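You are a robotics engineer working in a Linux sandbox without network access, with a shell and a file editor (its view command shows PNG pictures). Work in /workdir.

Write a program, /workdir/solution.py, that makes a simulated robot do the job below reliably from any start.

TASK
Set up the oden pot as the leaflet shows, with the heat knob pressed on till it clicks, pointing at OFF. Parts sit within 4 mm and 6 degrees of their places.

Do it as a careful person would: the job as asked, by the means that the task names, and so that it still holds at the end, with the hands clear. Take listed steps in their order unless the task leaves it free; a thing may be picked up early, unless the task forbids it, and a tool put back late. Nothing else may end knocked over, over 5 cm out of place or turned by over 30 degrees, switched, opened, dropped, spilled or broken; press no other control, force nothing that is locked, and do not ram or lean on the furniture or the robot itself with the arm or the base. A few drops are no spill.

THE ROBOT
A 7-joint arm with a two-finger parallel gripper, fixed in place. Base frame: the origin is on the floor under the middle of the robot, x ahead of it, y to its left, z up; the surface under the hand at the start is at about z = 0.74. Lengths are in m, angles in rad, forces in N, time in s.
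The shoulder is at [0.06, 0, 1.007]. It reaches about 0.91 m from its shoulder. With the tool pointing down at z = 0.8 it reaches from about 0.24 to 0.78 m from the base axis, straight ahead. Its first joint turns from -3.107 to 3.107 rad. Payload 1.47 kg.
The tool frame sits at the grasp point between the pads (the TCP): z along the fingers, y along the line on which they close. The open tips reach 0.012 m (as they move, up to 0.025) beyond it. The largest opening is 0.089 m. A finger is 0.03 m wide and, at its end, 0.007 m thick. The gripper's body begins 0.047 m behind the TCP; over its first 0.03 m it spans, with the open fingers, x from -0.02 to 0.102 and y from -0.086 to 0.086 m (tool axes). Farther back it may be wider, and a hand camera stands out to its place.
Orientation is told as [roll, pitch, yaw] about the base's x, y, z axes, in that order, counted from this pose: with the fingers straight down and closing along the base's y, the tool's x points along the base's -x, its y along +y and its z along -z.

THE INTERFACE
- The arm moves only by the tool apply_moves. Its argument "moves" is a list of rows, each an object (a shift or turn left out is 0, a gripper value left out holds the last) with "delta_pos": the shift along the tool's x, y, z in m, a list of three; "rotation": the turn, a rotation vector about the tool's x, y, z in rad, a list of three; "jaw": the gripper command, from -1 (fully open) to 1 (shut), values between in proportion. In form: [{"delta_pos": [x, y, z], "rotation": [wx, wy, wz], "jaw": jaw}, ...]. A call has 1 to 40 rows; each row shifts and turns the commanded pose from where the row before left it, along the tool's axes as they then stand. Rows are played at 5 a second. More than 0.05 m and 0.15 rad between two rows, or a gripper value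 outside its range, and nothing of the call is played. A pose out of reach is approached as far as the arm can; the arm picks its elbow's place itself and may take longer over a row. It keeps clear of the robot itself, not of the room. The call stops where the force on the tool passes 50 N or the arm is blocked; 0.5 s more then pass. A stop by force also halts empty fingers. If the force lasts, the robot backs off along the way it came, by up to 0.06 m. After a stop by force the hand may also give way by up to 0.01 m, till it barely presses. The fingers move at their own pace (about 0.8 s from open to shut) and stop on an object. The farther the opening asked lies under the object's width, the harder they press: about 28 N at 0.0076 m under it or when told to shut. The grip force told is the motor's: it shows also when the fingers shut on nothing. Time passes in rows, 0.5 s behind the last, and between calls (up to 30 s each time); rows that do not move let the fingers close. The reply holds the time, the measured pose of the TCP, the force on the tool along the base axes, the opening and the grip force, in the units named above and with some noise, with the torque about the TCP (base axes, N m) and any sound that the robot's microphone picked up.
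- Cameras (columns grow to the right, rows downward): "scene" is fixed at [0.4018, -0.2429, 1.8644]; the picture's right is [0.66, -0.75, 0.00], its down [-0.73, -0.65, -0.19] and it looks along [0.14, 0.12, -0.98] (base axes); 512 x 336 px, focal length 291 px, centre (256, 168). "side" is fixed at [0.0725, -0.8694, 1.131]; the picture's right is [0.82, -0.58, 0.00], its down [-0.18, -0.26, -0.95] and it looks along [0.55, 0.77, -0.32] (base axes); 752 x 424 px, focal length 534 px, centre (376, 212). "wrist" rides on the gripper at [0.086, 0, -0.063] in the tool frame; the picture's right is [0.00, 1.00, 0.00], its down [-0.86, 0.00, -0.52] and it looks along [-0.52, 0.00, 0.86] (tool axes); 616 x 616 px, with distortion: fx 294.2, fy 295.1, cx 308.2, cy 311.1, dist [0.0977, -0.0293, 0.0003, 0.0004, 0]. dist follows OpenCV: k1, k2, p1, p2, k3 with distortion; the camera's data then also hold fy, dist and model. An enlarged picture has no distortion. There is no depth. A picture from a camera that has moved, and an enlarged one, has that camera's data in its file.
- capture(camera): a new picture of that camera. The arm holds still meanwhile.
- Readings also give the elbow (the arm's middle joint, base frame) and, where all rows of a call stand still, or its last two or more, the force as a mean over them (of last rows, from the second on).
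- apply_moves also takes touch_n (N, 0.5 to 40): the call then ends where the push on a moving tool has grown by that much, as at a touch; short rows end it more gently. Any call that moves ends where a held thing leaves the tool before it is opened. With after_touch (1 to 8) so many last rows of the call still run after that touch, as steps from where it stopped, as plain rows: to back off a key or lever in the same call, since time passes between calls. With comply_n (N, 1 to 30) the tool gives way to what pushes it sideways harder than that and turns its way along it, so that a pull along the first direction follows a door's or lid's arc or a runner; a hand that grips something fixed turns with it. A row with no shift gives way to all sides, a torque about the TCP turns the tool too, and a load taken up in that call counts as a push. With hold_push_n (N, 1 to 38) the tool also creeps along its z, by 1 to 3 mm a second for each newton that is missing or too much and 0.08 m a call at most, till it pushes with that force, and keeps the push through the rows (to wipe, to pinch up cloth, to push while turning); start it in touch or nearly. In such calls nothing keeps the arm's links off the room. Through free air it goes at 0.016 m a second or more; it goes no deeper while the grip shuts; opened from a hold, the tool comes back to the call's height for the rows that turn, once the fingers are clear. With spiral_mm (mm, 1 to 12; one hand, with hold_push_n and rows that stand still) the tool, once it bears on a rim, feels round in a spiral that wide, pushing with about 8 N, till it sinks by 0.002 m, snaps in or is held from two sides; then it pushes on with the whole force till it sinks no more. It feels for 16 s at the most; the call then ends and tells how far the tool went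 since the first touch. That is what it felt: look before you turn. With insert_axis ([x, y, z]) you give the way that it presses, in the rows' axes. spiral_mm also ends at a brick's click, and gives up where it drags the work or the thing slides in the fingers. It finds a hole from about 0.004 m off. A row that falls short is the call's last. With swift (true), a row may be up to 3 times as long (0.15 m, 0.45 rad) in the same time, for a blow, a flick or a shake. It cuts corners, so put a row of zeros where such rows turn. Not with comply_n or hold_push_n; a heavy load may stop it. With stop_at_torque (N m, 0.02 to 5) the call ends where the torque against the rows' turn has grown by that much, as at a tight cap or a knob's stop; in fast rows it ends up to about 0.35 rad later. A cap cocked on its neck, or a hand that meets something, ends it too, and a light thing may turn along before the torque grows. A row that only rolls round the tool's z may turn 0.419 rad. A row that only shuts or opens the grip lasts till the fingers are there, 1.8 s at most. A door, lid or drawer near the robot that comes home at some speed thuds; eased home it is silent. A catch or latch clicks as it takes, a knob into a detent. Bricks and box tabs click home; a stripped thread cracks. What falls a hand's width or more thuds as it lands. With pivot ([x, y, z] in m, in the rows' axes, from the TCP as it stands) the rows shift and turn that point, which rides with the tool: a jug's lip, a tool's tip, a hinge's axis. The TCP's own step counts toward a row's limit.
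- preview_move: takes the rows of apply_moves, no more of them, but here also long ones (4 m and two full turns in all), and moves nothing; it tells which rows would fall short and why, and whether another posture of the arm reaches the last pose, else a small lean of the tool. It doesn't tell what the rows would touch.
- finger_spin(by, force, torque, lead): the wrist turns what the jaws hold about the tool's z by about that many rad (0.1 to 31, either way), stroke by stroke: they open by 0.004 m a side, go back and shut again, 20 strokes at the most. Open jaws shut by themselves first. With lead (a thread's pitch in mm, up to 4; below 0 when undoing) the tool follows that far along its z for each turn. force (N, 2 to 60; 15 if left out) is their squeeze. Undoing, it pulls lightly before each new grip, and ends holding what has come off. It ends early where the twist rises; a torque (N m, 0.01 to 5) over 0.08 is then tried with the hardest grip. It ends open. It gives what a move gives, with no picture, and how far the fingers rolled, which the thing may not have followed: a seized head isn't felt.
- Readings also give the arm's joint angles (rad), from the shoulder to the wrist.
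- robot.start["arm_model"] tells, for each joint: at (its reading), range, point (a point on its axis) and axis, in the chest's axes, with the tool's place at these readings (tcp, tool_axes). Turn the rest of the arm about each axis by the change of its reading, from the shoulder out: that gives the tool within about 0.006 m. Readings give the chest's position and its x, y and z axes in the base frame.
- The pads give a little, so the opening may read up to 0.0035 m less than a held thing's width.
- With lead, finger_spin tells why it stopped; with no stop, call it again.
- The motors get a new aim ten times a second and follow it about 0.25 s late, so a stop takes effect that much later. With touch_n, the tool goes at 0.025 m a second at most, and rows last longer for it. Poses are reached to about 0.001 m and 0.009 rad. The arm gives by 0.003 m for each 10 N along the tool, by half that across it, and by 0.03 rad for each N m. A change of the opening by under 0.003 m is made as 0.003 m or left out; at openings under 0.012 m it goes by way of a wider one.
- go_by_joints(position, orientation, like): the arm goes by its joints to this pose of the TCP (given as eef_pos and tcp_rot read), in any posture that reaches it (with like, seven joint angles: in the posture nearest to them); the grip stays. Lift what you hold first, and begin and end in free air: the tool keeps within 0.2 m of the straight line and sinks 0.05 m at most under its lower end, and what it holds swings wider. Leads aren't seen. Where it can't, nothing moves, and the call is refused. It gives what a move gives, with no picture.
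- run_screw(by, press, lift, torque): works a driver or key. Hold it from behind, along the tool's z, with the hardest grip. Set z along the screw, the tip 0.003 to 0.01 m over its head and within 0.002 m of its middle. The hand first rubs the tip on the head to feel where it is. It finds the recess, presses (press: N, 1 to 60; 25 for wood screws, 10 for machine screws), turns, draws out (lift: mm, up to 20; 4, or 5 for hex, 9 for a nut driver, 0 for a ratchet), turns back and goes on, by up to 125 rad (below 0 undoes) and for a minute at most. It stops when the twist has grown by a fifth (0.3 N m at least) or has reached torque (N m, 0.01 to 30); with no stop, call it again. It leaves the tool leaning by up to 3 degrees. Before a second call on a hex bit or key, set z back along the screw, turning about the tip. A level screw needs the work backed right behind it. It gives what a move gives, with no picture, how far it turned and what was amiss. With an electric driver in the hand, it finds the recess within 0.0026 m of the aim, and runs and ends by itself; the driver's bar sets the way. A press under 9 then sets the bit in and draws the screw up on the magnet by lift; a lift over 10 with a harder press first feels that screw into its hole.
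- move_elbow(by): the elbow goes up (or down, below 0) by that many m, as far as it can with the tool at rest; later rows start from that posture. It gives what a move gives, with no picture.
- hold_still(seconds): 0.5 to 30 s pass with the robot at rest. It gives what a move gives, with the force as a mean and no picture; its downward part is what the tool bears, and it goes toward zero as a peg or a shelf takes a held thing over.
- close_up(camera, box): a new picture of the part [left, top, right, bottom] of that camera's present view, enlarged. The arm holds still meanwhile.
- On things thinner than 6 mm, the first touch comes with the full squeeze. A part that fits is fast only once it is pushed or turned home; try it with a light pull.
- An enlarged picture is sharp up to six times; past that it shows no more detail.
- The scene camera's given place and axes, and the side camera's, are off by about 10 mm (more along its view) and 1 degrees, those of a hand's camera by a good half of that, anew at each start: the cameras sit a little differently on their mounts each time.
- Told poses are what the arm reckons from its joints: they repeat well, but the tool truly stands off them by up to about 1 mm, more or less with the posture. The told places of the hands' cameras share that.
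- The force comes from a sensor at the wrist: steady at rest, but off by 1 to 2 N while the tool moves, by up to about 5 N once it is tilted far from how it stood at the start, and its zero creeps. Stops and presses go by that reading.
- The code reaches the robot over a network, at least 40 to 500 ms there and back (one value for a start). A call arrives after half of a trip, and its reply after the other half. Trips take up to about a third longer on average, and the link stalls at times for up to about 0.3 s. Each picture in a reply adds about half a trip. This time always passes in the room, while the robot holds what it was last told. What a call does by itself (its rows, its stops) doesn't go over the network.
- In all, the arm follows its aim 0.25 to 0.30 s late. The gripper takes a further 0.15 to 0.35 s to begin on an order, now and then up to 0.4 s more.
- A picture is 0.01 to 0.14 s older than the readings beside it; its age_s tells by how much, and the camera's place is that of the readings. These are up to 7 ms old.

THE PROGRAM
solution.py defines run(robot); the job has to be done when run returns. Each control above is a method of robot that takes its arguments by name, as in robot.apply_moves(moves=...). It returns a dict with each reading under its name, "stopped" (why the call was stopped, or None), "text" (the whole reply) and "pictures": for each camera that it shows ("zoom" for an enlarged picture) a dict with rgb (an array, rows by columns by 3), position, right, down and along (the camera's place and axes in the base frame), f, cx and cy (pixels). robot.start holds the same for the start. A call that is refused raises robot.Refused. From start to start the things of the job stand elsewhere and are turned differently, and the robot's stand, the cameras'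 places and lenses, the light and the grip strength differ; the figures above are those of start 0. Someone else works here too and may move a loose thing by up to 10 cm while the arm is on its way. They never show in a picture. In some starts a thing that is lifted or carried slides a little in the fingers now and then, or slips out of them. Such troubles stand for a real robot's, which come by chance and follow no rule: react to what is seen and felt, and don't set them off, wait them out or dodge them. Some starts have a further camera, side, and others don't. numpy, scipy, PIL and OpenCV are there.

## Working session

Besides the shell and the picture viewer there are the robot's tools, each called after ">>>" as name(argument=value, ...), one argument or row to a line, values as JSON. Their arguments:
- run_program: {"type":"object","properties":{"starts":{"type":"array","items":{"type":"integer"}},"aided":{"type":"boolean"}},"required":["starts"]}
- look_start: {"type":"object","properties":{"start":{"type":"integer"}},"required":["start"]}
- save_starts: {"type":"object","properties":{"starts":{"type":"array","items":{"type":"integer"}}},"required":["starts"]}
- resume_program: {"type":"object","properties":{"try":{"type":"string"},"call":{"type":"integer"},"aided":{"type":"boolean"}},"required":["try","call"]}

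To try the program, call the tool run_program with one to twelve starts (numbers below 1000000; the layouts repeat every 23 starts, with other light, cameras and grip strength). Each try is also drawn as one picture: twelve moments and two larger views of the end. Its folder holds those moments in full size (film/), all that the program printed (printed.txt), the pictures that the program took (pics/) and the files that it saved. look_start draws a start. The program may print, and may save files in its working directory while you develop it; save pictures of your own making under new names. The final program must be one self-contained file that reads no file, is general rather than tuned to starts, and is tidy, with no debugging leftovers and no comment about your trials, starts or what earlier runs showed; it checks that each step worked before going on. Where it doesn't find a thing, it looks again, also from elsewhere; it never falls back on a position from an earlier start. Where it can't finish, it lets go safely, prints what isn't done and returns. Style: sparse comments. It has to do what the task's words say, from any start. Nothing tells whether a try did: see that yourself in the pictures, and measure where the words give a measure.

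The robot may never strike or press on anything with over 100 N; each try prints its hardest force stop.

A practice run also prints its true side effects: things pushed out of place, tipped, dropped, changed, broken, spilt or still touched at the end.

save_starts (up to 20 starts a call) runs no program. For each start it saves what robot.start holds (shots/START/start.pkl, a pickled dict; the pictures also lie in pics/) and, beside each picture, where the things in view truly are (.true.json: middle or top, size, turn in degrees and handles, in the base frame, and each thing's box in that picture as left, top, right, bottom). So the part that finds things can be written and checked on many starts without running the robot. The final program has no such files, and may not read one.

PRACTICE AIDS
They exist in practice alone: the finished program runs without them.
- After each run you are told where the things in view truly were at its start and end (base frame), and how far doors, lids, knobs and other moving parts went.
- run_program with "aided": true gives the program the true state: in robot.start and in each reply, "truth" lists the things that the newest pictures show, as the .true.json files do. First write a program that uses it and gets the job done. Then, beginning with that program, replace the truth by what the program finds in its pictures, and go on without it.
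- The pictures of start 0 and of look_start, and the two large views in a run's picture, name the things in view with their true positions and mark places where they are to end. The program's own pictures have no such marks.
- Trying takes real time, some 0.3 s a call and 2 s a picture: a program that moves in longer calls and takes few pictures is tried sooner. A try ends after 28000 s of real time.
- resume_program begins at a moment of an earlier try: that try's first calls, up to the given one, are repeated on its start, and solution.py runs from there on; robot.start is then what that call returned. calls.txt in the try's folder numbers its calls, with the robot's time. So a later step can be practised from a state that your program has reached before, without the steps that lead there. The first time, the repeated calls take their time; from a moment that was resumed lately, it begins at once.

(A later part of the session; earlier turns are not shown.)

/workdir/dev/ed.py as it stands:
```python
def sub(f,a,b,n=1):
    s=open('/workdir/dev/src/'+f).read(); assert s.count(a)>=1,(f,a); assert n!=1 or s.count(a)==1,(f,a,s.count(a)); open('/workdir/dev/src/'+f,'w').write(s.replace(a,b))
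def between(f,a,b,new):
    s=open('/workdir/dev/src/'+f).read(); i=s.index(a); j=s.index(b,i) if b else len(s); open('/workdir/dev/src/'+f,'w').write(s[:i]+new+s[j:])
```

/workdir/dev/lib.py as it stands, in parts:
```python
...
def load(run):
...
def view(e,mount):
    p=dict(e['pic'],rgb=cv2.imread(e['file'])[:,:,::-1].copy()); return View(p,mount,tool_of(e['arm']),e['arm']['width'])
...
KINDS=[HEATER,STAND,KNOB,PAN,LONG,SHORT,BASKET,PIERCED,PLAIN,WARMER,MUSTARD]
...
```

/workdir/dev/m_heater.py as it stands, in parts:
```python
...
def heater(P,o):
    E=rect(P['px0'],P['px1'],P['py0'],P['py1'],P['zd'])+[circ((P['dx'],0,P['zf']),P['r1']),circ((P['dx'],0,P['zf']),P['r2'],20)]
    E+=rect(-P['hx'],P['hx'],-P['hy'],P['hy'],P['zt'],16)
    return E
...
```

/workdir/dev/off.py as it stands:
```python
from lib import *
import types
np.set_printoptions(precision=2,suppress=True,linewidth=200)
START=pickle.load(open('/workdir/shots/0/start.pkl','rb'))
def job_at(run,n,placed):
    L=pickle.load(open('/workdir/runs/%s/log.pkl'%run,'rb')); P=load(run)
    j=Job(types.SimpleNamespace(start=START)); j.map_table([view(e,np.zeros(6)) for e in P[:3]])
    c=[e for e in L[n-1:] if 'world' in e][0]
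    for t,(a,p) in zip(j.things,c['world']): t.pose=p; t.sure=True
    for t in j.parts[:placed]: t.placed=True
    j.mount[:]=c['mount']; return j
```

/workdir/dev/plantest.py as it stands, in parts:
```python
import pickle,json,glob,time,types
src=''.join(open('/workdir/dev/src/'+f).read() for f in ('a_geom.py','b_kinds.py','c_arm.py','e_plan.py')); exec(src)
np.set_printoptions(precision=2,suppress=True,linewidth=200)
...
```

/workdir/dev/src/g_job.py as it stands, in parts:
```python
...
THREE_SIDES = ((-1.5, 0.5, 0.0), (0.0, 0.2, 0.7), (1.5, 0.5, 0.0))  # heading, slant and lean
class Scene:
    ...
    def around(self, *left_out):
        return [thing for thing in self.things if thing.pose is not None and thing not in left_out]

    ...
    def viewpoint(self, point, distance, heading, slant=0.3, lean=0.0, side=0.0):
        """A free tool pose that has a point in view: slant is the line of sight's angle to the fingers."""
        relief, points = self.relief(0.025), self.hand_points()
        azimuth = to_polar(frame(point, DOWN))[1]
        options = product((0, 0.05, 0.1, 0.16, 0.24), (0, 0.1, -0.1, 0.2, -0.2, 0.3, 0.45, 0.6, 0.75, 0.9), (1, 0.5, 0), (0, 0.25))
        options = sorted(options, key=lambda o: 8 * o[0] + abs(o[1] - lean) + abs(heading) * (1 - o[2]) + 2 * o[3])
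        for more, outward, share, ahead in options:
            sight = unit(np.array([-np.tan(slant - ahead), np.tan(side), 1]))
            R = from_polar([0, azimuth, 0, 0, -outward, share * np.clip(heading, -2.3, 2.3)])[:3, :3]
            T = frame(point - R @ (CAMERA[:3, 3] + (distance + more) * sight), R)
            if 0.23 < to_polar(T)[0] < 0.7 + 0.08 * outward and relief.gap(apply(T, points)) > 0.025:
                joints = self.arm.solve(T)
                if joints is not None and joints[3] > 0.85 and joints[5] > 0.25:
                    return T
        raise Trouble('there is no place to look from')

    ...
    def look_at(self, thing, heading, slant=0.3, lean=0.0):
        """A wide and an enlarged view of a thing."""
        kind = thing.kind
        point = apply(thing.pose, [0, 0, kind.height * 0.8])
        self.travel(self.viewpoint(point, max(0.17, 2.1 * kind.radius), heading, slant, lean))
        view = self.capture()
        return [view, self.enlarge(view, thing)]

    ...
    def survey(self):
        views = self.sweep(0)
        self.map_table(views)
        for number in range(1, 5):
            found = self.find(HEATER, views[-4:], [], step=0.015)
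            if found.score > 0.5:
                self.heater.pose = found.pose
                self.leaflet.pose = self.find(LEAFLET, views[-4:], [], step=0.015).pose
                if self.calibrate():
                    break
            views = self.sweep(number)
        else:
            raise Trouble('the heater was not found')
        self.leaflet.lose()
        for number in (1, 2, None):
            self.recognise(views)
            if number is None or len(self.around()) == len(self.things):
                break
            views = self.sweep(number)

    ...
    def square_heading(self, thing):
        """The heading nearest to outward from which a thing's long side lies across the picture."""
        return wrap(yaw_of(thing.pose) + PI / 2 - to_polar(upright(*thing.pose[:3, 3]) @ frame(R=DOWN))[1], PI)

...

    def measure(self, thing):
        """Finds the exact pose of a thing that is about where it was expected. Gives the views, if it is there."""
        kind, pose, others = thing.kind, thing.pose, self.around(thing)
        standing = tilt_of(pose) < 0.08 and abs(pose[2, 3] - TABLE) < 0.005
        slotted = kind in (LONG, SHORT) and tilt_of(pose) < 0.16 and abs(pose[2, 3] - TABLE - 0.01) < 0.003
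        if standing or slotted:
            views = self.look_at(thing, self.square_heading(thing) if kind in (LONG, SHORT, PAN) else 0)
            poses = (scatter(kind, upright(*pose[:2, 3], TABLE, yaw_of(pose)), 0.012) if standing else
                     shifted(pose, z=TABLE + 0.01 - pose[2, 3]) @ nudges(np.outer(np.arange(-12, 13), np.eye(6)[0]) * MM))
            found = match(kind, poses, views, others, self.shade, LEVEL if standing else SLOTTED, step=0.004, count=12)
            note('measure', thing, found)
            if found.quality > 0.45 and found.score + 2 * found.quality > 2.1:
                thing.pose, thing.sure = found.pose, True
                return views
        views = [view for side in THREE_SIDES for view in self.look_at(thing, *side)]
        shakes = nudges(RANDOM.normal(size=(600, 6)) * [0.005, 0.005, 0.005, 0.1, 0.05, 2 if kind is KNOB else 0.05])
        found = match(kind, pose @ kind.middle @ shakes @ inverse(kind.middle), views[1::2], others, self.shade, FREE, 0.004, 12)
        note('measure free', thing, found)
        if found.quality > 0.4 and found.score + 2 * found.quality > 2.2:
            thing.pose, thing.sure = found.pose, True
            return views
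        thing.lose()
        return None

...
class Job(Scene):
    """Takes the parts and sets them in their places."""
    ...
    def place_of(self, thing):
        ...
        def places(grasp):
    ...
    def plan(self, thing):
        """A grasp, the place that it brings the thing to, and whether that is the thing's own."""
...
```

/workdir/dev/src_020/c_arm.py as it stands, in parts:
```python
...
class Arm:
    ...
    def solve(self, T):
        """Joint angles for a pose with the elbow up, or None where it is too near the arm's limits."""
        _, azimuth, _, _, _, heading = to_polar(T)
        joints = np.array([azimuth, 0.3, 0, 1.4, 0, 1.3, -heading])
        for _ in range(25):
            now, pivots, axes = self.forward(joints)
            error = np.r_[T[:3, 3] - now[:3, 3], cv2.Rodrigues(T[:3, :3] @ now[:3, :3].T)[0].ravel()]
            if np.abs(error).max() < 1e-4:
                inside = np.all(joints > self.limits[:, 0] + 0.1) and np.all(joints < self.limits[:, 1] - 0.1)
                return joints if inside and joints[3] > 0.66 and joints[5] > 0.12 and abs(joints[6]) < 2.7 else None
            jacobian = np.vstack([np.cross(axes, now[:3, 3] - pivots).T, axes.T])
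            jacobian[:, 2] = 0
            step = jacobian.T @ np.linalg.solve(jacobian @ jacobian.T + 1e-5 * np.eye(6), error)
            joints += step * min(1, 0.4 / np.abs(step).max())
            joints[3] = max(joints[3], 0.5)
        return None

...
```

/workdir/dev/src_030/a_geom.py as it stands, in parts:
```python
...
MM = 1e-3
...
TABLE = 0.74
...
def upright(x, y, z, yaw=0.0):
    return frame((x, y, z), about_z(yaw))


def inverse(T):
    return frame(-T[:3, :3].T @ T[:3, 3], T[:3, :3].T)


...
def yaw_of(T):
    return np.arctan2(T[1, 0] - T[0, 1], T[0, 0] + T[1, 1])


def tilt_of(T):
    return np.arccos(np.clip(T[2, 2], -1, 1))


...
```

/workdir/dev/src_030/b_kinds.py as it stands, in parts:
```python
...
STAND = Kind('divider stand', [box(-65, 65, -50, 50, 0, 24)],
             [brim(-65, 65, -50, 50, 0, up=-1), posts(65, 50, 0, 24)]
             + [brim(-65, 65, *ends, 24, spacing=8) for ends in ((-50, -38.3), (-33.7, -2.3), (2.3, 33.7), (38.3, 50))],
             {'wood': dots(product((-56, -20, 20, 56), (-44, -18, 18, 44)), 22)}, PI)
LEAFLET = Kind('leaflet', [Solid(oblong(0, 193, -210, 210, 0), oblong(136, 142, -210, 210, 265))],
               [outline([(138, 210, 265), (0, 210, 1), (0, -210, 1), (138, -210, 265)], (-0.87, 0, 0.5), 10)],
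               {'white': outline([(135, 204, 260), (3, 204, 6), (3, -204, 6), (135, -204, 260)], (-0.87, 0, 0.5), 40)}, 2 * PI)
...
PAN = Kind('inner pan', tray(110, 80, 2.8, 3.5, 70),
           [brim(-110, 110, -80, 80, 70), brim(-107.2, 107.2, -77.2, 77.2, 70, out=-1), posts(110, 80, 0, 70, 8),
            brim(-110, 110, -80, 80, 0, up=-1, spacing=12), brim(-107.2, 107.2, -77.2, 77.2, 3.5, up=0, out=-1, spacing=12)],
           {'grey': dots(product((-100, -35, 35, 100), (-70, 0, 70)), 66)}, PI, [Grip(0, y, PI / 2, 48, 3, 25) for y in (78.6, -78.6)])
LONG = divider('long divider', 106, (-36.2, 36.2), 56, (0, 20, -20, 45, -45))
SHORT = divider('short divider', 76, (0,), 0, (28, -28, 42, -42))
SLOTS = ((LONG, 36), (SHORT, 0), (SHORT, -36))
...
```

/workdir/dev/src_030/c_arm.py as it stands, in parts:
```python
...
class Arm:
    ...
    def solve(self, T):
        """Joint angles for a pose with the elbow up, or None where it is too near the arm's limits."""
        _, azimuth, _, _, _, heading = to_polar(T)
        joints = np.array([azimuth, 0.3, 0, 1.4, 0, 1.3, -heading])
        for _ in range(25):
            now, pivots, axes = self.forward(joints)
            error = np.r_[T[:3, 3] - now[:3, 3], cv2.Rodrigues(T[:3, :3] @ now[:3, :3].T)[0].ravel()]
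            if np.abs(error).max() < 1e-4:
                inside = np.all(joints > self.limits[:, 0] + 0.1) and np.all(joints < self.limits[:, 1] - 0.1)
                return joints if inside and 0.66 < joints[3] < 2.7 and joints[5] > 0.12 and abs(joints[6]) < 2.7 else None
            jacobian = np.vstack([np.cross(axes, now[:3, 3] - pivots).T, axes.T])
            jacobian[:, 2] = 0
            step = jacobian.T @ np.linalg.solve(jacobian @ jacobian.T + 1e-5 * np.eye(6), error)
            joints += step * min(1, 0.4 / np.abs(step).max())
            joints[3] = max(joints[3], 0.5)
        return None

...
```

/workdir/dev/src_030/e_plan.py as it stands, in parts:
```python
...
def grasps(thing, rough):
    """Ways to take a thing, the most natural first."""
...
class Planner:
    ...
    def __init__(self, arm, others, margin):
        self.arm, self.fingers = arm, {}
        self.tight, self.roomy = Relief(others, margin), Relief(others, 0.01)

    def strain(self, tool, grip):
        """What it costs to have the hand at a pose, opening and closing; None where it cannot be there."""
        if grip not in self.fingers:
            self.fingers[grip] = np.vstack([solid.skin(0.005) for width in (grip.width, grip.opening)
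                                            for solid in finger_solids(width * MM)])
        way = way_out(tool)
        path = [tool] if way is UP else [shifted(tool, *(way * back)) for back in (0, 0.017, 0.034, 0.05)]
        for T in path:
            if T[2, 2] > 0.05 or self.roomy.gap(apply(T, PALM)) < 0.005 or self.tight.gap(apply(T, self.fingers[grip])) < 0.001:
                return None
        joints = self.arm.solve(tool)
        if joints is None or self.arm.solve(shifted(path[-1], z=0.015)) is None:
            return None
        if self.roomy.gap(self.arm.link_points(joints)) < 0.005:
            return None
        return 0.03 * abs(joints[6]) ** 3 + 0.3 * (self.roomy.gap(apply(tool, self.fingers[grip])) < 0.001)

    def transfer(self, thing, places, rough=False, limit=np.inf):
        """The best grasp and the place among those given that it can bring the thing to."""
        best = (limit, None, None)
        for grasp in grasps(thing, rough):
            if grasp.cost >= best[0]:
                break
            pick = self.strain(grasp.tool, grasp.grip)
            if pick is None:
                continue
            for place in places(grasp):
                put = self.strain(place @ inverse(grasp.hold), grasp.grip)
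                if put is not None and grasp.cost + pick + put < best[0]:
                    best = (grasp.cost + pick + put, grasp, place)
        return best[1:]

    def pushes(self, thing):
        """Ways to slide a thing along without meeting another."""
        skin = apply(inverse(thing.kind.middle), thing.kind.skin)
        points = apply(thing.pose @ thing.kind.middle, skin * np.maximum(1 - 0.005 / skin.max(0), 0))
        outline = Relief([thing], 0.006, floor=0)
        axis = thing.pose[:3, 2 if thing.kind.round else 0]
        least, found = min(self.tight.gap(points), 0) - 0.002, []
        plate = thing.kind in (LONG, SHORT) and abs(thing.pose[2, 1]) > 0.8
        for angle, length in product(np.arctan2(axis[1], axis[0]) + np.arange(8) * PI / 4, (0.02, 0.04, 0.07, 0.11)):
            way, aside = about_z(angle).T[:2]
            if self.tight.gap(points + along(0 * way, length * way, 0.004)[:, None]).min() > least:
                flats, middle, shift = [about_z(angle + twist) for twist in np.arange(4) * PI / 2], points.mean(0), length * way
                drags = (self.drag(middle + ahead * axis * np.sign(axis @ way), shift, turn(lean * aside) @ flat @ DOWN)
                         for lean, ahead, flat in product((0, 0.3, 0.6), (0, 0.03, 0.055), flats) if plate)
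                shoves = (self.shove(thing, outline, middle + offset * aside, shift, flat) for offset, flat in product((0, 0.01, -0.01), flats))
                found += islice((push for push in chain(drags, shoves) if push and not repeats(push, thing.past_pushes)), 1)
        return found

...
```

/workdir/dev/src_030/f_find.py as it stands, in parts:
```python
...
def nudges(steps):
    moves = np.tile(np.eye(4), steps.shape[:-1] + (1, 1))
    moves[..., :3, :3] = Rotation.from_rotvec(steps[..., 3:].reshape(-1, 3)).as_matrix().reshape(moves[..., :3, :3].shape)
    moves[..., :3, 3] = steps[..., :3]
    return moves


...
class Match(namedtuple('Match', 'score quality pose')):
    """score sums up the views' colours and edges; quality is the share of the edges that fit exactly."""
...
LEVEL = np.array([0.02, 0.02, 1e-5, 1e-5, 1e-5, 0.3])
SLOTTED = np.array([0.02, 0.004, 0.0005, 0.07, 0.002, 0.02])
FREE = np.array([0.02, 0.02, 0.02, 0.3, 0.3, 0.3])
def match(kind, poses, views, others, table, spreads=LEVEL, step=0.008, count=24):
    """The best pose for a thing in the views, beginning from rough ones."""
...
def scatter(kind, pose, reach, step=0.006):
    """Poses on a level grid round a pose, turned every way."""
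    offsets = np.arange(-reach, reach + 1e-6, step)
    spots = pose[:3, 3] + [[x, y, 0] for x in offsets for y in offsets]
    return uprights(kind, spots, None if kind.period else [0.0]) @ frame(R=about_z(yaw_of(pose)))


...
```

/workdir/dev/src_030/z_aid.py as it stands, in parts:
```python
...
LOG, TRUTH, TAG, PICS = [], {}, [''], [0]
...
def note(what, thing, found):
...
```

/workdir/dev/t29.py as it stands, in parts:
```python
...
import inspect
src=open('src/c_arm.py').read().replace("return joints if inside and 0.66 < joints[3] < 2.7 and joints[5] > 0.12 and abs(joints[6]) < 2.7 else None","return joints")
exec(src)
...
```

```bash
cd /workdir/dev && python - <<'E'
from ed import *
sub('c_arm.py',"0.66 < joints[3] < 2.7 and","0.66 < joints[3] < 2.98 and")
sub('g_job.py',"if joints is not None and joints[3] > 0.85 and","if joints is not None and 0.85 < joints[3] < 2.7 and")
sub('e_plan.py',"return 0.03 * abs(joints[6]) ** 3 + 0.3 *","return 0.03 * abs(joints[6]) ** 3 + 2 * max(joints[3] - 2.7, 0) + 0.3 *")
sub('e_plan.py',"self.arm, self.fingers = arm, {}","self.arm, self.fingers, self.patience = arm, {}, 6000")
sub('e_plan.py',"""        joints = self.arm.solve(tool)
        if joints is None or""","""        self.patience -= 1
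        joints = self.arm.solve(tool) if self.patience > 0 else None
        if joints is None or""")
E
cat > t30.py <<'E'
from off import *
K={k.name:k for k in KINDS+[LEAFLET]}
def layout(i):
    T={}
    for f in glob.glob(f'/workdir/shots/{i}/pics/*.true.json'):
        j=json.load(open(f)); j=j['things'] if isinstance(j,dict) else j
        for t in j: T[t['name'],tuple(t['centre'])]=t
    return list(T.values())
base=job_at('031_start249',403,5)
PL=[]; _p=Job.planner
def planner(s,t): PL.append(_p(s,t)); return PL[-1]
Job.planner=planner
for i in range(int(sys.argv[1]),23,2):
    j=Job(types.SimpleNamespace(start=START)); j.outline,j.spots,j.fences=base.outline,base.spots,base.fences
    W=layout(i); out=[]
    for th in j.things:
        c=[t for t in W if t['name']==th.kind.name]
        if c and th.kind is not LEAFLET:
            W.remove(c[0]); th.pose=upright(*c[0]['centre'][:2],TABLE+.01*(th.kind in(LONG,SHORT)),np.radians(c[0]['yaw']))
    for th in j.parts:
        tag=''
        for step in range(3):
            if th.pose is None: tag='?'; break
            t0=time.time(); g,p,final=j.plan(th); dt=time.time()-t0
            if g is None: tag+='NONE(%d,%.0fs)'%(6000-PL[-1].patience,dt); break
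            tag+=('%.1f'%g.cost if final else 'R')+('(%d,%.0fs)'%(6000-PL[-1].patience,dt) if dt>2 else '')
            e=j.arm.solve(p@inverse(g.hold))[3]; tag+='e%.2f'%e if e>2.7 else ''
            if final: break
            th.pose=p
        out.append(th.kind.name[:3]+':'+tag); th.pose=j.place_of(th); th.placed=True
    print(i,' '.join(out),flush=True)
E
(OMP_NUM_THREADS=1 timeout 550 python t30.py 0 > o0.txt 2>&1 & OMP_NUM_THREADS=1 timeout 550 python t30.py 1 > o1.txt 2>&1; wait); cat o0.txt o1.txt | sort -n
```

```text
0 hea:0.0 inn:0.0 lon:0.1 sho:0.8 sho:0.8 tof:0.7 pie:0.1 pla:0.0 sak:0.0 mus:0.8
1 hea:R0.0e2.83 inn:0.0 lon:0.0 sho:0.7 sho:0.5 tof:0.0 pie:0.3 pla:0.0 sak:0.0 mus:R0.0e2.71
2 hea:0.0 inn:0.0 lon:0.1e2.80 sho:0.5 sho:0.8 tof:0.0 pie:0.0e2.78 pla:0.2e2.71 sak:0.0e2.86 mus:0.0
3 hea:0.0 inn:0.0 lon:0.1 sho:0.8 sho:0.8 tof:R0.1 pie:0.0 pla:0.0 sak:0.0 mus:0.0
4 hea:0.4 inn:0.0 lon:0.2 sho:0.7 sho:0.7 tof:R0.0 pie:0.1 pla:0.0 sak:0.0 mus:0.0
5 hea:0.0 inn:0.0 lon:0.1 sho:0.5 sho:0.8 tof:NONE(0,0s) pie:0.0 pla:0.2 sak:0.0 mus:0.8
6 hea:0.2 inn:0.0 lon:0.1 sho:0.8 sho:0.6 tof:0.4 pie:0.6 pla:0.0 sak:0.8e2.70 mus:R0.0
7 hea:0.1 inn:0.0 lon:0.5 sho:0.8 sho:0.8 tof:0.0 pie:0.0 pla:0.0 sak:0.0 mus:R0.0
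8 hea:0.0 inn:0.0 lon:0.1 sho:0.7 sho:0.5 tof:0.1 pie:0.0 pla:R(295,2s)0.0 sak:0.0 mus:R0.0
9 hea:0.0e2.87 inn:0.0 lon:0.1 sho:0.5 sho:0.8 tof:R0.0 pie:0.0 pla:0.0 sak:0.0 mus:R0.0e2.96
10 hea:R0.2 inn:0.0 lon:0.3 sho:0.8 sho:0.8 tof:R0.0 pie:0.0 pla:0.6 sak:0.0 mus:0.0
11 hea:0.0e2.76 inn:0.0 lon:0.0 sho:0.7 sho:0.5 tof:0.2 pie:R0.5 pla:R0.0 sak:0.0 mus:R0.3
12 hea:0.0 inn:0.0 lon:0.2 sho:0.5 sho:0.7 tof:R0.0 pie:0.0 pla:0.0 sak:0.0e2.70 mus:0.4
13 hea:0.6 inn:0.0 lon:0.3 sho:0.7 sho:0.7 tof:0.0 pie:0.0 pla:0.1 sak:0.0 mus:0.0
14 hea:0.0e2.79 inn:0.0 lon:0.0 sho:0.5 sho:0.5 tof:0.0 pie:0.1 pla:0.1 sak:0.2 mus:0.2e2.91
15 hea:0.0 inn:0.0 lon:0.0 sho:0.5 sho:0.5 tof:0.0 pie:0.3 pla:0.3 sak:0.4 mus:0.8e2.97
16 hea:0.0 inn:0.0 lon:0.5 sho:0.5 sho:0.6 tof:0.1 pie:0.0 pla:0.0 sak:0.0 mus:R0.0
17 hea:0.0 inn:0.0 lon:0.3 sho:0.6 sho:0.8 tof:R0.6 pie:0.0 pla:0.0 sak:0.0 mus:0.0
18 hea:0.0 inn:0.0 lon:0.1 sho:0.5 sho:0.7 tof:NONE(0,0s) pie:0.1 pla:R0.0 sak:0.0 mus:R0.0
19 hea:0.0e2.97 inn:0.0 lon:0.2 sho:0.5 sho:0.7 tof:R0.0e2.75 pie:R0.5 pla:0.0 sak:0.0 mus:0.6
20 hea:0.4 inn:0.0 lon:0.0 sho:0.5 sho:0.7 tof:0.2 pie:0.0 pla:0.8 sak:0.2 mus:R0.0
21 hea:R0.2 inn:0.0 lon:0.0 sho:0.7 sho:0.7 tof:R0.6 pie:0.0 pla:0.0 sak:0.0 mus:R0.0
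22 hea:0.1 inn:0.0 lon:0.1 sho:0.7 sho:0.5 tof:R0.6 pie:0.0 pla:0.9 sak:0.0 mus:R0.0
```

```bash
cd /workdir/dev && python - <<'E'
from ed import *
sub('e_plan.py',"2 * max(joints[3] - 2.7, 0)","4 * max(joints[3] - 2.7, 0)")
E
sed -e 's/base.fences$/[]/' -e 's/range(int(sys.argv\[1\]),23,2)/(5,18,19,9,15)/' t30.py > t31.py; timeout 500 python t31.py; ls /workdir/runs | awk -F_start '{print $2%23}' | sort -n | uniq -c | tr '\n' ' '
```

```text
5 hea:0.0 inn:0.0 lon:0.1 sho:0.5 sho:0.8 tof:R0.0 pie:0.0 pla:0.2 sak:0.0 mus:0.8
18 hea:0.0 inn:0.0 lon:0.1 sho:0.5 sho:0.7 tof:R0.1 pie:0.1 pla:R(300,2s)0.0 sak:0.0 mus:R0.0
19 hea:0.0e2.97 inn:0.0 lon:0.2 sho:0.5 sho:0.7 tof:R0.0e2.75 pie:R0.5 pla:0.0 sak:0.0 mus:0.6
9 hea:0.0e2.87 inn:0.0 lon:0.1 sho:0.5 sho:0.8 tof:R0.0 pie:0.0 pla:0.0 sak:0.0 mus:NONE(7512,13s)
15 hea:0.0 inn:0.0 lon:0.0 sho:0.5 sho:0.5 tof:0.0 pie:0.3 pla:0.3 sak:0.4 mus:0.8
      2 0       2 1       4 2       4 3       1 4       3 5       4 6       1 7       2 8       2 9       3 10       2 11       3 12       2 13       1 14       2 15       3 16       4 17       2 18       6 19 
```

```bash
cd /workdir/dev && python - <<'E'
from ed import *
sub('c_arm.py',"0.66 < joints[3] < 2.98 and","joints[3] > 0.66 and")
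between('e_plan.py','    def transfer(','    def pushes','''    def transfer(self, thing, places, rough=False, limit=np.inf):
        """The best grasp and the place among those given that it can bring the thing to; limit bounds the taking's cost."""
        best = (np.inf, None, None)
        for grasp in grasps(thing, rough):
            if grasp.cost >= min(best[0], limit):
                break
            pick = self.strain(grasp.tool, grasp.grip)
            if pick is None or grasp.cost + pick >= limit:
                continue
            for place in places(grasp):
                put = self.strain(place @ inverse(grasp.hold), grasp.grip)
                if put is not None and grasp.cost + pick + put < best[0]:
                    best = (grasp.cost + pick + put, grasp, place)
        return best[1:]

''')
# the heater's first find
sub('g_job.py',"""            if found.score > 0.5:
                self.heater.pose = found.pose""","""            if found.score > 0:
                self.heater.pose = found.pose""")
# slotted dividers
between('g_job.py','    def measure(self, thing):','        views = [view for side in THREE_SIDES','''    def in_slot(self, thing, views):
        """The poses near its last one that a divider can have in its slot of the stand."""
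        found = match(STAND, scatter(STAND, self.stand.pose, 0.006), views, self.around(self.stand), self.shade, step=0.004, count=6)
        note('stand', self.stand, found)
        stand = found.pose if found.quality > 0.45 else self.stand.pose
        x, y, _ = (inverse(self.stand.pose) @ thing.pose)[:3, 3]
        slot = min((slot * MM for _, slot in SLOTS), key=lambda slot: abs(slot - y))
        self.stand.pose = stand
        return stand @ nudges(np.array([[x + more * MM, slot + 0.007 * roll, 0.01, roll, 0, 0]
                                        for more in range(-14, 15, 2) for roll in np.linspace(-0.14, 0.14, 9)]))

    def measure(self, thing):
        """Finds the exact pose of a thing that is about where it was expected. Gives the views, if it is there."""
        kind, pose, others = thing.kind, thing.pose, self.around(thing)
        standing = tilt_of(pose) < 0.08 and abs(pose[2, 3] - TABLE) < 0.005
        slotted = (kind in (LONG, SHORT) and tilt_of(pose) < 0.2 and abs(pose[2, 3] - TABLE - 0.01) < 0.003
                   and self.stand.pose is not None and np.linalg.norm((pose - self.stand.pose)[:2, 3]) < 0.07)
        if standing or slotted:
            heading = self.square_heading(thing) if kind in (LONG, SHORT, PAN) else 0
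            views = self.look_at(thing, heading) + (self.look_at(thing, heading, 0.1, 0.6) if kind in (LONG, SHORT) else [])
            poses = scatter(kind, upright(*pose[:2, 3], TABLE, yaw_of(pose)), 0.012) if standing else self.in_slot(thing, views)
            found = match(kind, poses, views, others, self.shade, LEVEL if standing else SLOTTED, step=0.004, count=12)
            note('measure', thing, found)
            if found.quality > 0.45 and found.score + 2 * found.quality > 2.1:
                thing.pose, thing.sure = found.pose, True
                return views
''')
sub('f_find.py',"SLOTTED = np.array([0.02, 0.004, 0.0005, 0.07, 0.002, 0.02])","SLOTTED = np.array([0.02, 0.001, 0.0005, 0.07, 0.002, 0.01])")
E
cat > t32.py <<'E'
from off import *
for run in sorted(os.path.basename(d) for d in glob.glob('/workdir/runs/03*')+glob.glob('/workdir/runs/029*'))[int(sys.argv[1])::2]:
    if not os.path.exists('/workdir/runs/%s/log.pkl'%run): continue
    P=load(run); j=None
    for i,e in enumerate(P):
        for nt in e.get('notes',[]):
            if nt[0]=='measure' and 'divider' in nt[1] and 'stand' not in nt[1] and abs(nt[2][2,3]-.75)<.003:
                c=P[i-1]; j=j or job_at(run,c['n'],0)
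                for t,(a,p) in zip(j.things,c['world']): t.pose=p
                j.mount[:]=c['mount']; th=[t for t in j.dividers if t.pose is not None and np.allclose(t.pose,nt[2])][0]
                vs=[view(x,j.mount) for x in (c,e)]; TRUTH['now']=c['truth']
                print(run,e['n'],end=' '); poses=j.in_slot(th,vs)
                f=match(th.kind,poses,vs,j.around(th),j.shade,SLOTTED,step=.004,count=12); th.pose=None
                note('    old',th,Match(*nt[3])); note('    new',th,f)
E
(OMP_NUM_THREADS=1 timeout 550 python t32.py 0 > o0.txt 2>&1 & OMP_NUM_THREADS=1 timeout 550 python t32.py 1 > o1.txt 2>&1; wait); cat o0.txt o1.txt | sed -E 's/0\/-1 [a-z]+ [a-z]+: +//; s/ +/ /g; s/moved \[[^]]*\]//' | paste - - - | cut -c1-200
```

```text
029_start230 173 stand s1.70 q0.82  err [-0.6 0.4 -0. ] y0.5 t0/0	old s1.43 q0.61 err [-0.5 0.8 -0.1] y0.6 t4/4	new s-0.63 q0.19 err [-67.3 -0.9 -1.8] y0.7 t21/4 <<<
029_start230 206 stand s2.43 q0.92  err [-0.6 0.6 -0. ] y0.4 t0/0	old s1.44 q0.81 err [-0. 0.4 0.1] y0.4 t4/4	new s1.49 q0.81 err [-0.8 0.1 -0. ] y0.4 t4/4
029_start230 235 stand s2.34 q0.92  err [-0.9 -0.1 -0. ] y-0.2 t0/0	old s1.29 q0.95 err [-0.3 0.5 0.2] y-0.1 t0/0	new s-0.52 q0.60 err [71.8 -1.1 -0.1] y-0.3 t3/0 <<<
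029_start232 122 stand s2.08 q0.84  err [-0.1 -0.3 -0. ] y-0.1 t0/0	old s1.61 q0.61 err [ 0.2 -0.2 -0.1] y-0.0 t4/4	new s-0.38 q0.31 err [-64.6 -3.2 -3.1] y-0.4 t27/4 <<<
029_start232 151 stand s2.50 q0.93  err [-0.1 -0.2 -0. ] y-0.0 t0/0	old s1.50 q0.66 err [ 0.4 -0.2 -0. ] y-0.1 t4/4	new s1.53 q0.66 err [-0.4 0.3 -0.2] y-0.1 t4/4
029_start232 180 stand s2.52 q0.95  err [-0.2 -0.3 -0. ] y-0.1 t0/0	old s1.61 q0.72 err [ 0.1 -0.8 0.1] y-0.1 t4/4	new s-0.34 q0.47 err [58.6 37.1 -0.1] y-0.1 t6/4 <<<
029_start237 120 stand s2.01 q0.93  err [ 0.5 -0.3 -0. ] y0.1 t0/0	old s1.55 q0.59 err [-0.1 -0.3 -0.1] y0.1 t4/4	new s0.09 q0.47 err [-62.6 -27.2 -1.2] y0.1 t25/4 <<<
029_start237 151 stand s2.19 q0.92  err [ 0.5 -0.6 -0. ] y0.1 t0/0	old s1.76 q0.91 err [ 0.3 -0.5 0.1] y0.1 t0/0	new s1.77 q0.91 err [ 0.4 -0.9 -0.1] y0.1 t0/0
029_start237 184 stand s2.07 q0.93  err [ 0.4 -1. -0. ] y0.1 t0/0	old s1.57 q0.97 err [0.6 0.6 0.1] y0.1 t0/0	new s1.71 q0.97 err [ 0.6 -0.1 -0.1] y0.1 t0/0
030_start236 141 stand s1.93 q0.82  err [ 0.1 -1.4 -0. ] y-0.3 t0/0	old s1.51 q0.60 err [ 0.3 -1.3 -0.2] y-0.2 t4/4	new s-0.26 q0.33 err [-59.5 -23.1 -2.4] y0.1 t24/4 <<<
030_start236 174 stand s2.55 q0.88  err [ 0.2 -1.1 -0. ] y-0.3 t0/0	old s1.64 q0.79 err [ 0. -1.6 -0.1] y-0.3 t4/4	new s1.60 q0.79 err [ 0. -1.6 -0. ] y-0.3 t4/4
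030_start236 202 stand s2.13 q0.90  err [ 0.3 -0.3 -0. ] y-0.1 t0/0	old s1.74 q0.83 err [ 0.4 -0.1 -0.1] y-0.2 t4/4	new s-0.20 q0.57 err [58.2 45.4 0. ] y-0.1 t5/4 <<<
030_start241 125 stand s1.46 q0.82  err [-0.2 0.2 -0. ] y-0.2 t0/0	old s1.39 q0.74 err [-0.6 -0.4 -0. ] y-0.2 t4/4	new s-0.80 q0.20 err [-65.3 7.7 -1.8] y-0.2 t21/4 <<<
030_start241 154 stand s2.42 q0.95  err [ 0.1 0.1 -0. ] y-0.2 t0/0	old s1.50 q0.90 err [-0. -0.3 0.1] y-0.2 t4/4	new s1.52 q0.90 err [-0. -0.3 0.1] y-0.2 t4/4
030_start241 207 stand s2.47 q0.95  err [ 0.2 0.2 -0. ] y-0.2 t0/0	old s1.46 q0.89 err [-0.4 0.2 0.1] y-0.2 t4/4	new s0.16 q0.68 err [68.4 -1.9 -0.1] y-0.2 t5/4 <<<
030_start243 111 stand s2.19 q0.92  err [ 0.5 -0.2 -0. ] y-0.5 t0/0	old s1.60 q0.66 err [0.1 0.2 0.1] y-0.5 t4/4	new s-0.72 q0.23 err [-66.6 2. -1.4] y-0.6 t18/4 <<<
030_start243 139 stand s2.03 q0.90  err [ 0.6 0.5 -0. ] y0.2 t0/0	old s1.59 q0.93 err [0.9 0.4 0.3] y0.1 t0/0	new s1.55 q0.93 err [0.9 0.5 0.3] y0.1 t0/0
030_start243 168 stand s2.10 q0.86  err [ 0.7 0.4 -0. ] y0.2 t0/0	old s1.69 q0.96 err [ 0.4 -0. 0.3] y0.1 t0/0	new s0.23 q0.69 err [ 69.3 -14.9 -0.1] y0.1 t5/0 <<<
031_start248 152 stand s1.52 q0.70  err [-0.7 -1.2 0. ] y-0.1 t0/0	old s1.49 q0.59 err [-1.4 -1.7 -0. ] y-0.2 t4/4	new s-0.70 q0.14 err [-59.4 31.5 -1.7] y-0.2 t20/4 <<<
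031_start248 183 stand s2.12 q0.79  err [-0.3 -1.4 0. ] y-0.1 t0/0	old s1.64 q0.92 err [-3. 9.7 0.6] y-0.2 t16/4 <<<	new s1.09 q0.69 err [-0.4 -1.7 0. ] y-0.1 t4/4
031_start248 390 stand s1.32 q0.62  err [ -6.5 -19.4 0. ] y0.1 t0/0 <<<	old s0.74 q0.68 err [ 2.6 10.3 0.6] y-0.0 t7/8 <<<	new s0.14 q0.63 err [77.9 3. -0.2] y0.1 t4/8 <<<
031_start248 490 stand s2.24 q0.91  err [-1. -1.4 -0. ] y0.2 t0/0	old s1.00 q0.62 err [-1.9 -1.7 -0.2] y-2.0 t9/8	new s1.09 q0.83 err [-1.3 -0.9 -0. ] y0.1 t7/8
029_start231 120 stand s1.72 q0.83  err [-0.2 -0.2 -0. ] y-0.4 t0/0	old s1.43 q0.78 err [ 0.4 -0.2 0.1] y-0.3 t4/4	new s-0.82 q0.26 err [-74. -12.7 -0.1] y-0.4 t4/4 <<<
029_start231 148 stand s2.51 q0.94  err [ 0.6 -0.4 -0. ] y0.4 t0/0	old s1.43 q0.90 err [0.8 0.4 0.1] y0.5 t4/4	new s1.44 q0.89 err [0.5 0.5 0. ] y0.5 t4/4
029_start231 185 stand s2.55 q0.94  err [ 0.5 -0.2 -0. ] y0.5 t0/0	old s1.45 q0.92 err [ 1.1 -0.3 0.2] y0.5 t4/4	new s0.35 q0.67 err [71.3 23.1 -0.2] y0.5 t5/4 <<<
029_start236 129 stand s2.18 q0.86  err [ 0.2 -1.5 -0. ] y-0.4 t0/0	old s1.52 q0.59 err [ 0.2 -1.7 -0.1] y-0.3 t4/4	new s-0.05 q0.45 err [-59. -34.5 -1.2] y-0.4 t24/4 <<<
029_start236 157 stand s2.54 q0.85  err [ 0.4 -0.8 -0. ] y-0.1 t0/0	old s1.65 q0.81 err [-0.4 -2. 0. ] y-0.3 t4/4	new s1.62 q0.81 err [ 0.1 -1.1 -0.2] y-0.3 t4/4
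029_start236 186 stand s2.19 q0.81  err [ 0.6 -1. -0. ] y0.2 t0/0	old s1.76 q0.97 err [ 0. -1.9 0.5] y0.2 t3/4	new s-0.47 q0.68 err [75.2 1.2 0. ] y0.2 t3/4 <<<
029_start238 129 stand s1.72 q0.63  err [-1.1 0.7 -0. ] y0.3 t0/0	old s1.51 q0.57 err [-2.3 0.3 -0.2] y0.3 t4/4	new s-0.56 q0.46 err [-73.1 11.8 -0. ] y0.3 t5/4 <<<
029_start238 170 stand s1.72 q0.90  err [-1.4 0.7 -0. ] y0.5 t0/0	old s1.36 q0.89 err [-2.2 0.8 0.1] y0.5 t3/4	new s1.33 q0.90 err [-1.6 0.9 -0.2] y0.4 t3/4
029_start238 208 stand s2.30 q0.77  err [-2.2 1.3 -0. ] y0.4 t0/0	old s1.13 q0.92 err [-2.6 0.3 0. ] y-0.4 t0/0	new s0.15 q0.66 err [66.9 24.9 -0.2] y-0.6 t7/0 <<<
030_start240 138 stand s2.20 q0.83  err [ 0.6 0.8 -0. ] y-0.3 t0/0	old s1.55 q0.56 err [0.4 0.7 0.1] y-0.3 t4/4	new s-0.23 q0.27 err [-65.2 1.1 -2.3] y-0.6 t25/4 <<<
030_start240 169 stand s2.64 q0.87  err [ 0.6 0.6 -0. ] y-0.3 t0/0	old s1.44 q0.70 err [ 0.4 0.8 -0. ] y-0.3 t4/4	new s1.44 q0.69 err [0.4 0.8 0. ] y-0.3 t4/4
030_start240 209 stand s2.41 q0.93  err [ 0.5 1.1 -0. ] y-0.3 t0/0	old s1.60 q0.78 err [ 0.4 0.8 -0.1] y-0.3 t4/5	new s-0.45 q0.40 err [71.5 -2.4 -0.1] y-0.3 t5/5 <<<
030_start242 116 stand s2.28 q0.78  err [-0.9 0.4 0. ] y-0.2 t0/0	old s1.55 q0.61 err [-0.8 0.8 0. ] y-0.1 t4/4	new s-0.42 q0.17 err [-57.3 33.7 -1.9] y0.1 t22/4 <<<
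030_start242 144 stand s2.54 q0.87  err [-0.5 0.2 -0. ] y-0.0 t0/0	old s1.53 q0.82 err [-0.8 0.6 0.1] y-0.0 t4/4	new s1.53 q0.82 err [-0.8 0.6 0.1] y-0.0 t4/4
030_start242 174 stand s2.36 q0.94  err [-0.5 0.1 -0. ] y0.0 t0/0	old s1.10 q0.79 err [0. 0.5 0. ] y0.0 t4/4	new s0.04 q0.63 err [74.2 -0.8 -0. ] y0.0 t4/4 <<<
031_start245 130 stand s1.56 q0.68  err [-0.3 0.2 -0. ] y0.3 t0/0	old s1.44 q0.91 err [-3.8 7.3 0.4] y0.3 t11/4 <<<	new s-0.71 q0.12 err [-66.4 22.7 -1.2] y0.3 t17/4 <<<
031_start245 312 stand s2.22 q0.88  err [-0.9 0.1 0. ] y0.1 t0/0	old s1.55 q0.87 err [-1. 0.1 0.1] y0.3 t8/8	new s0.74 q0.68 err [-0.6 12.1 -0.2] y0.1 t8/8 <<<
031_start245 317 stand s1.95 q0.77  err [-0.8 0. -0. ] y0.1 t0/0	old s1.53 q0.90 err [-0.8 -0.4 0.4] y0.2 t7/8	new s-0.06 q0.51 err [36.4 10.7 -0.3] y-0.0 t7/8 <<<
031_start245 347 stand s2.13 q0.86  err [-0.9 0.4 -0. ] y0.1 t0/0	old s1.64 q0.90 err [-0.9 0.5 -0.1] y0.3 t8/8	new s0.75 q0.70 err [-0.5 12.4 -0.2] y0.1 t8/8 <<<
031_start245 375 stand s2.35 q0.90  err [-0.2 0.2 -0. ] y-0.1 t0/0	old s1.68 q0.90 err [-1.2 0.1 -0.2] y0.0 t8/8	new s-0.33 q0.65 err [71.9 30.7 -0.3] y-0.1 t10/8 <<<
031_start247 121 stand s2.26 q0.84  err [-0.5 -0.5 -0. ] y0.2 t0/0	old s1.47 q0.58 err [ 0.1 -0.5 0. ] y0.3 t4/4	new s0.08 q0.47 err [-60.3 -31.8 -1.3] y0.3 t23/4 <<<
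031_start247 149 stand s2.17 q0.88  err [ 0.1 -0.4 -0. ] y0.3 t0/0	old s1.43 q0.84 err [-0.1 -0.5 0.2] y0.3 t0/0	new s1.42 q0.85 err [-0.1 -0.5 0.2] y0.3 t0/0
031_start247 186 stand s2.21 q0.89  err [ 0.3 -0.1 -0. ] y0.3 t0/0	old s1.40 q0.93 err [ 0.5 -0.7 0.2] y0.3 t0/0	new s-0.61 q0.62 err [64.6 30.4 -0. ] y0.2 t4/0 <<<
031_start249 116 stand s2.00 q0.82  err [ 0.1 -0.6 0. ] y0.1 t0/0	old s1.56 q0.63 err [0.7 0. 0.1] y0.1 t4/4	new s-0.47 q0.25 err [-66.5 10.1 -1.4] y0.1 t18/4 <<<
031_start249 142 stand s2.33 q0.90  err [ 0.7 -0.7 -0. ] y0.1 t0/0	old s1.48 q0.79 err [ 0.4 -0.3 0. ] y0.2 t4/4	new s1.52 q0.80 err [ 0.4 -0.3 0. ] y0.2 t4/4
031_start249 169 stand s2.55 q0.93  err [ 0.8 -0.5 0. ] y0.1 t0/0	old s0.90 q0.89 err [ 1.6 11.2 0.3] y0.1 t16/8 <<<	new s1.27 q0.71 err [ 0.9 -0.5 0. ] y0.2 t8/8
031_start249 372 stand s2.26 q0.95  err [ 0.8 -0.4 -0. ] y-0.4 t0/0	old s1.21 q0.74 err [0.4 0.4 0.3] y-0.4 t7/7	new s0.22 q0.67 err [72.6 -0.3 -0.3] y-0.4 t6/7 <<<
```

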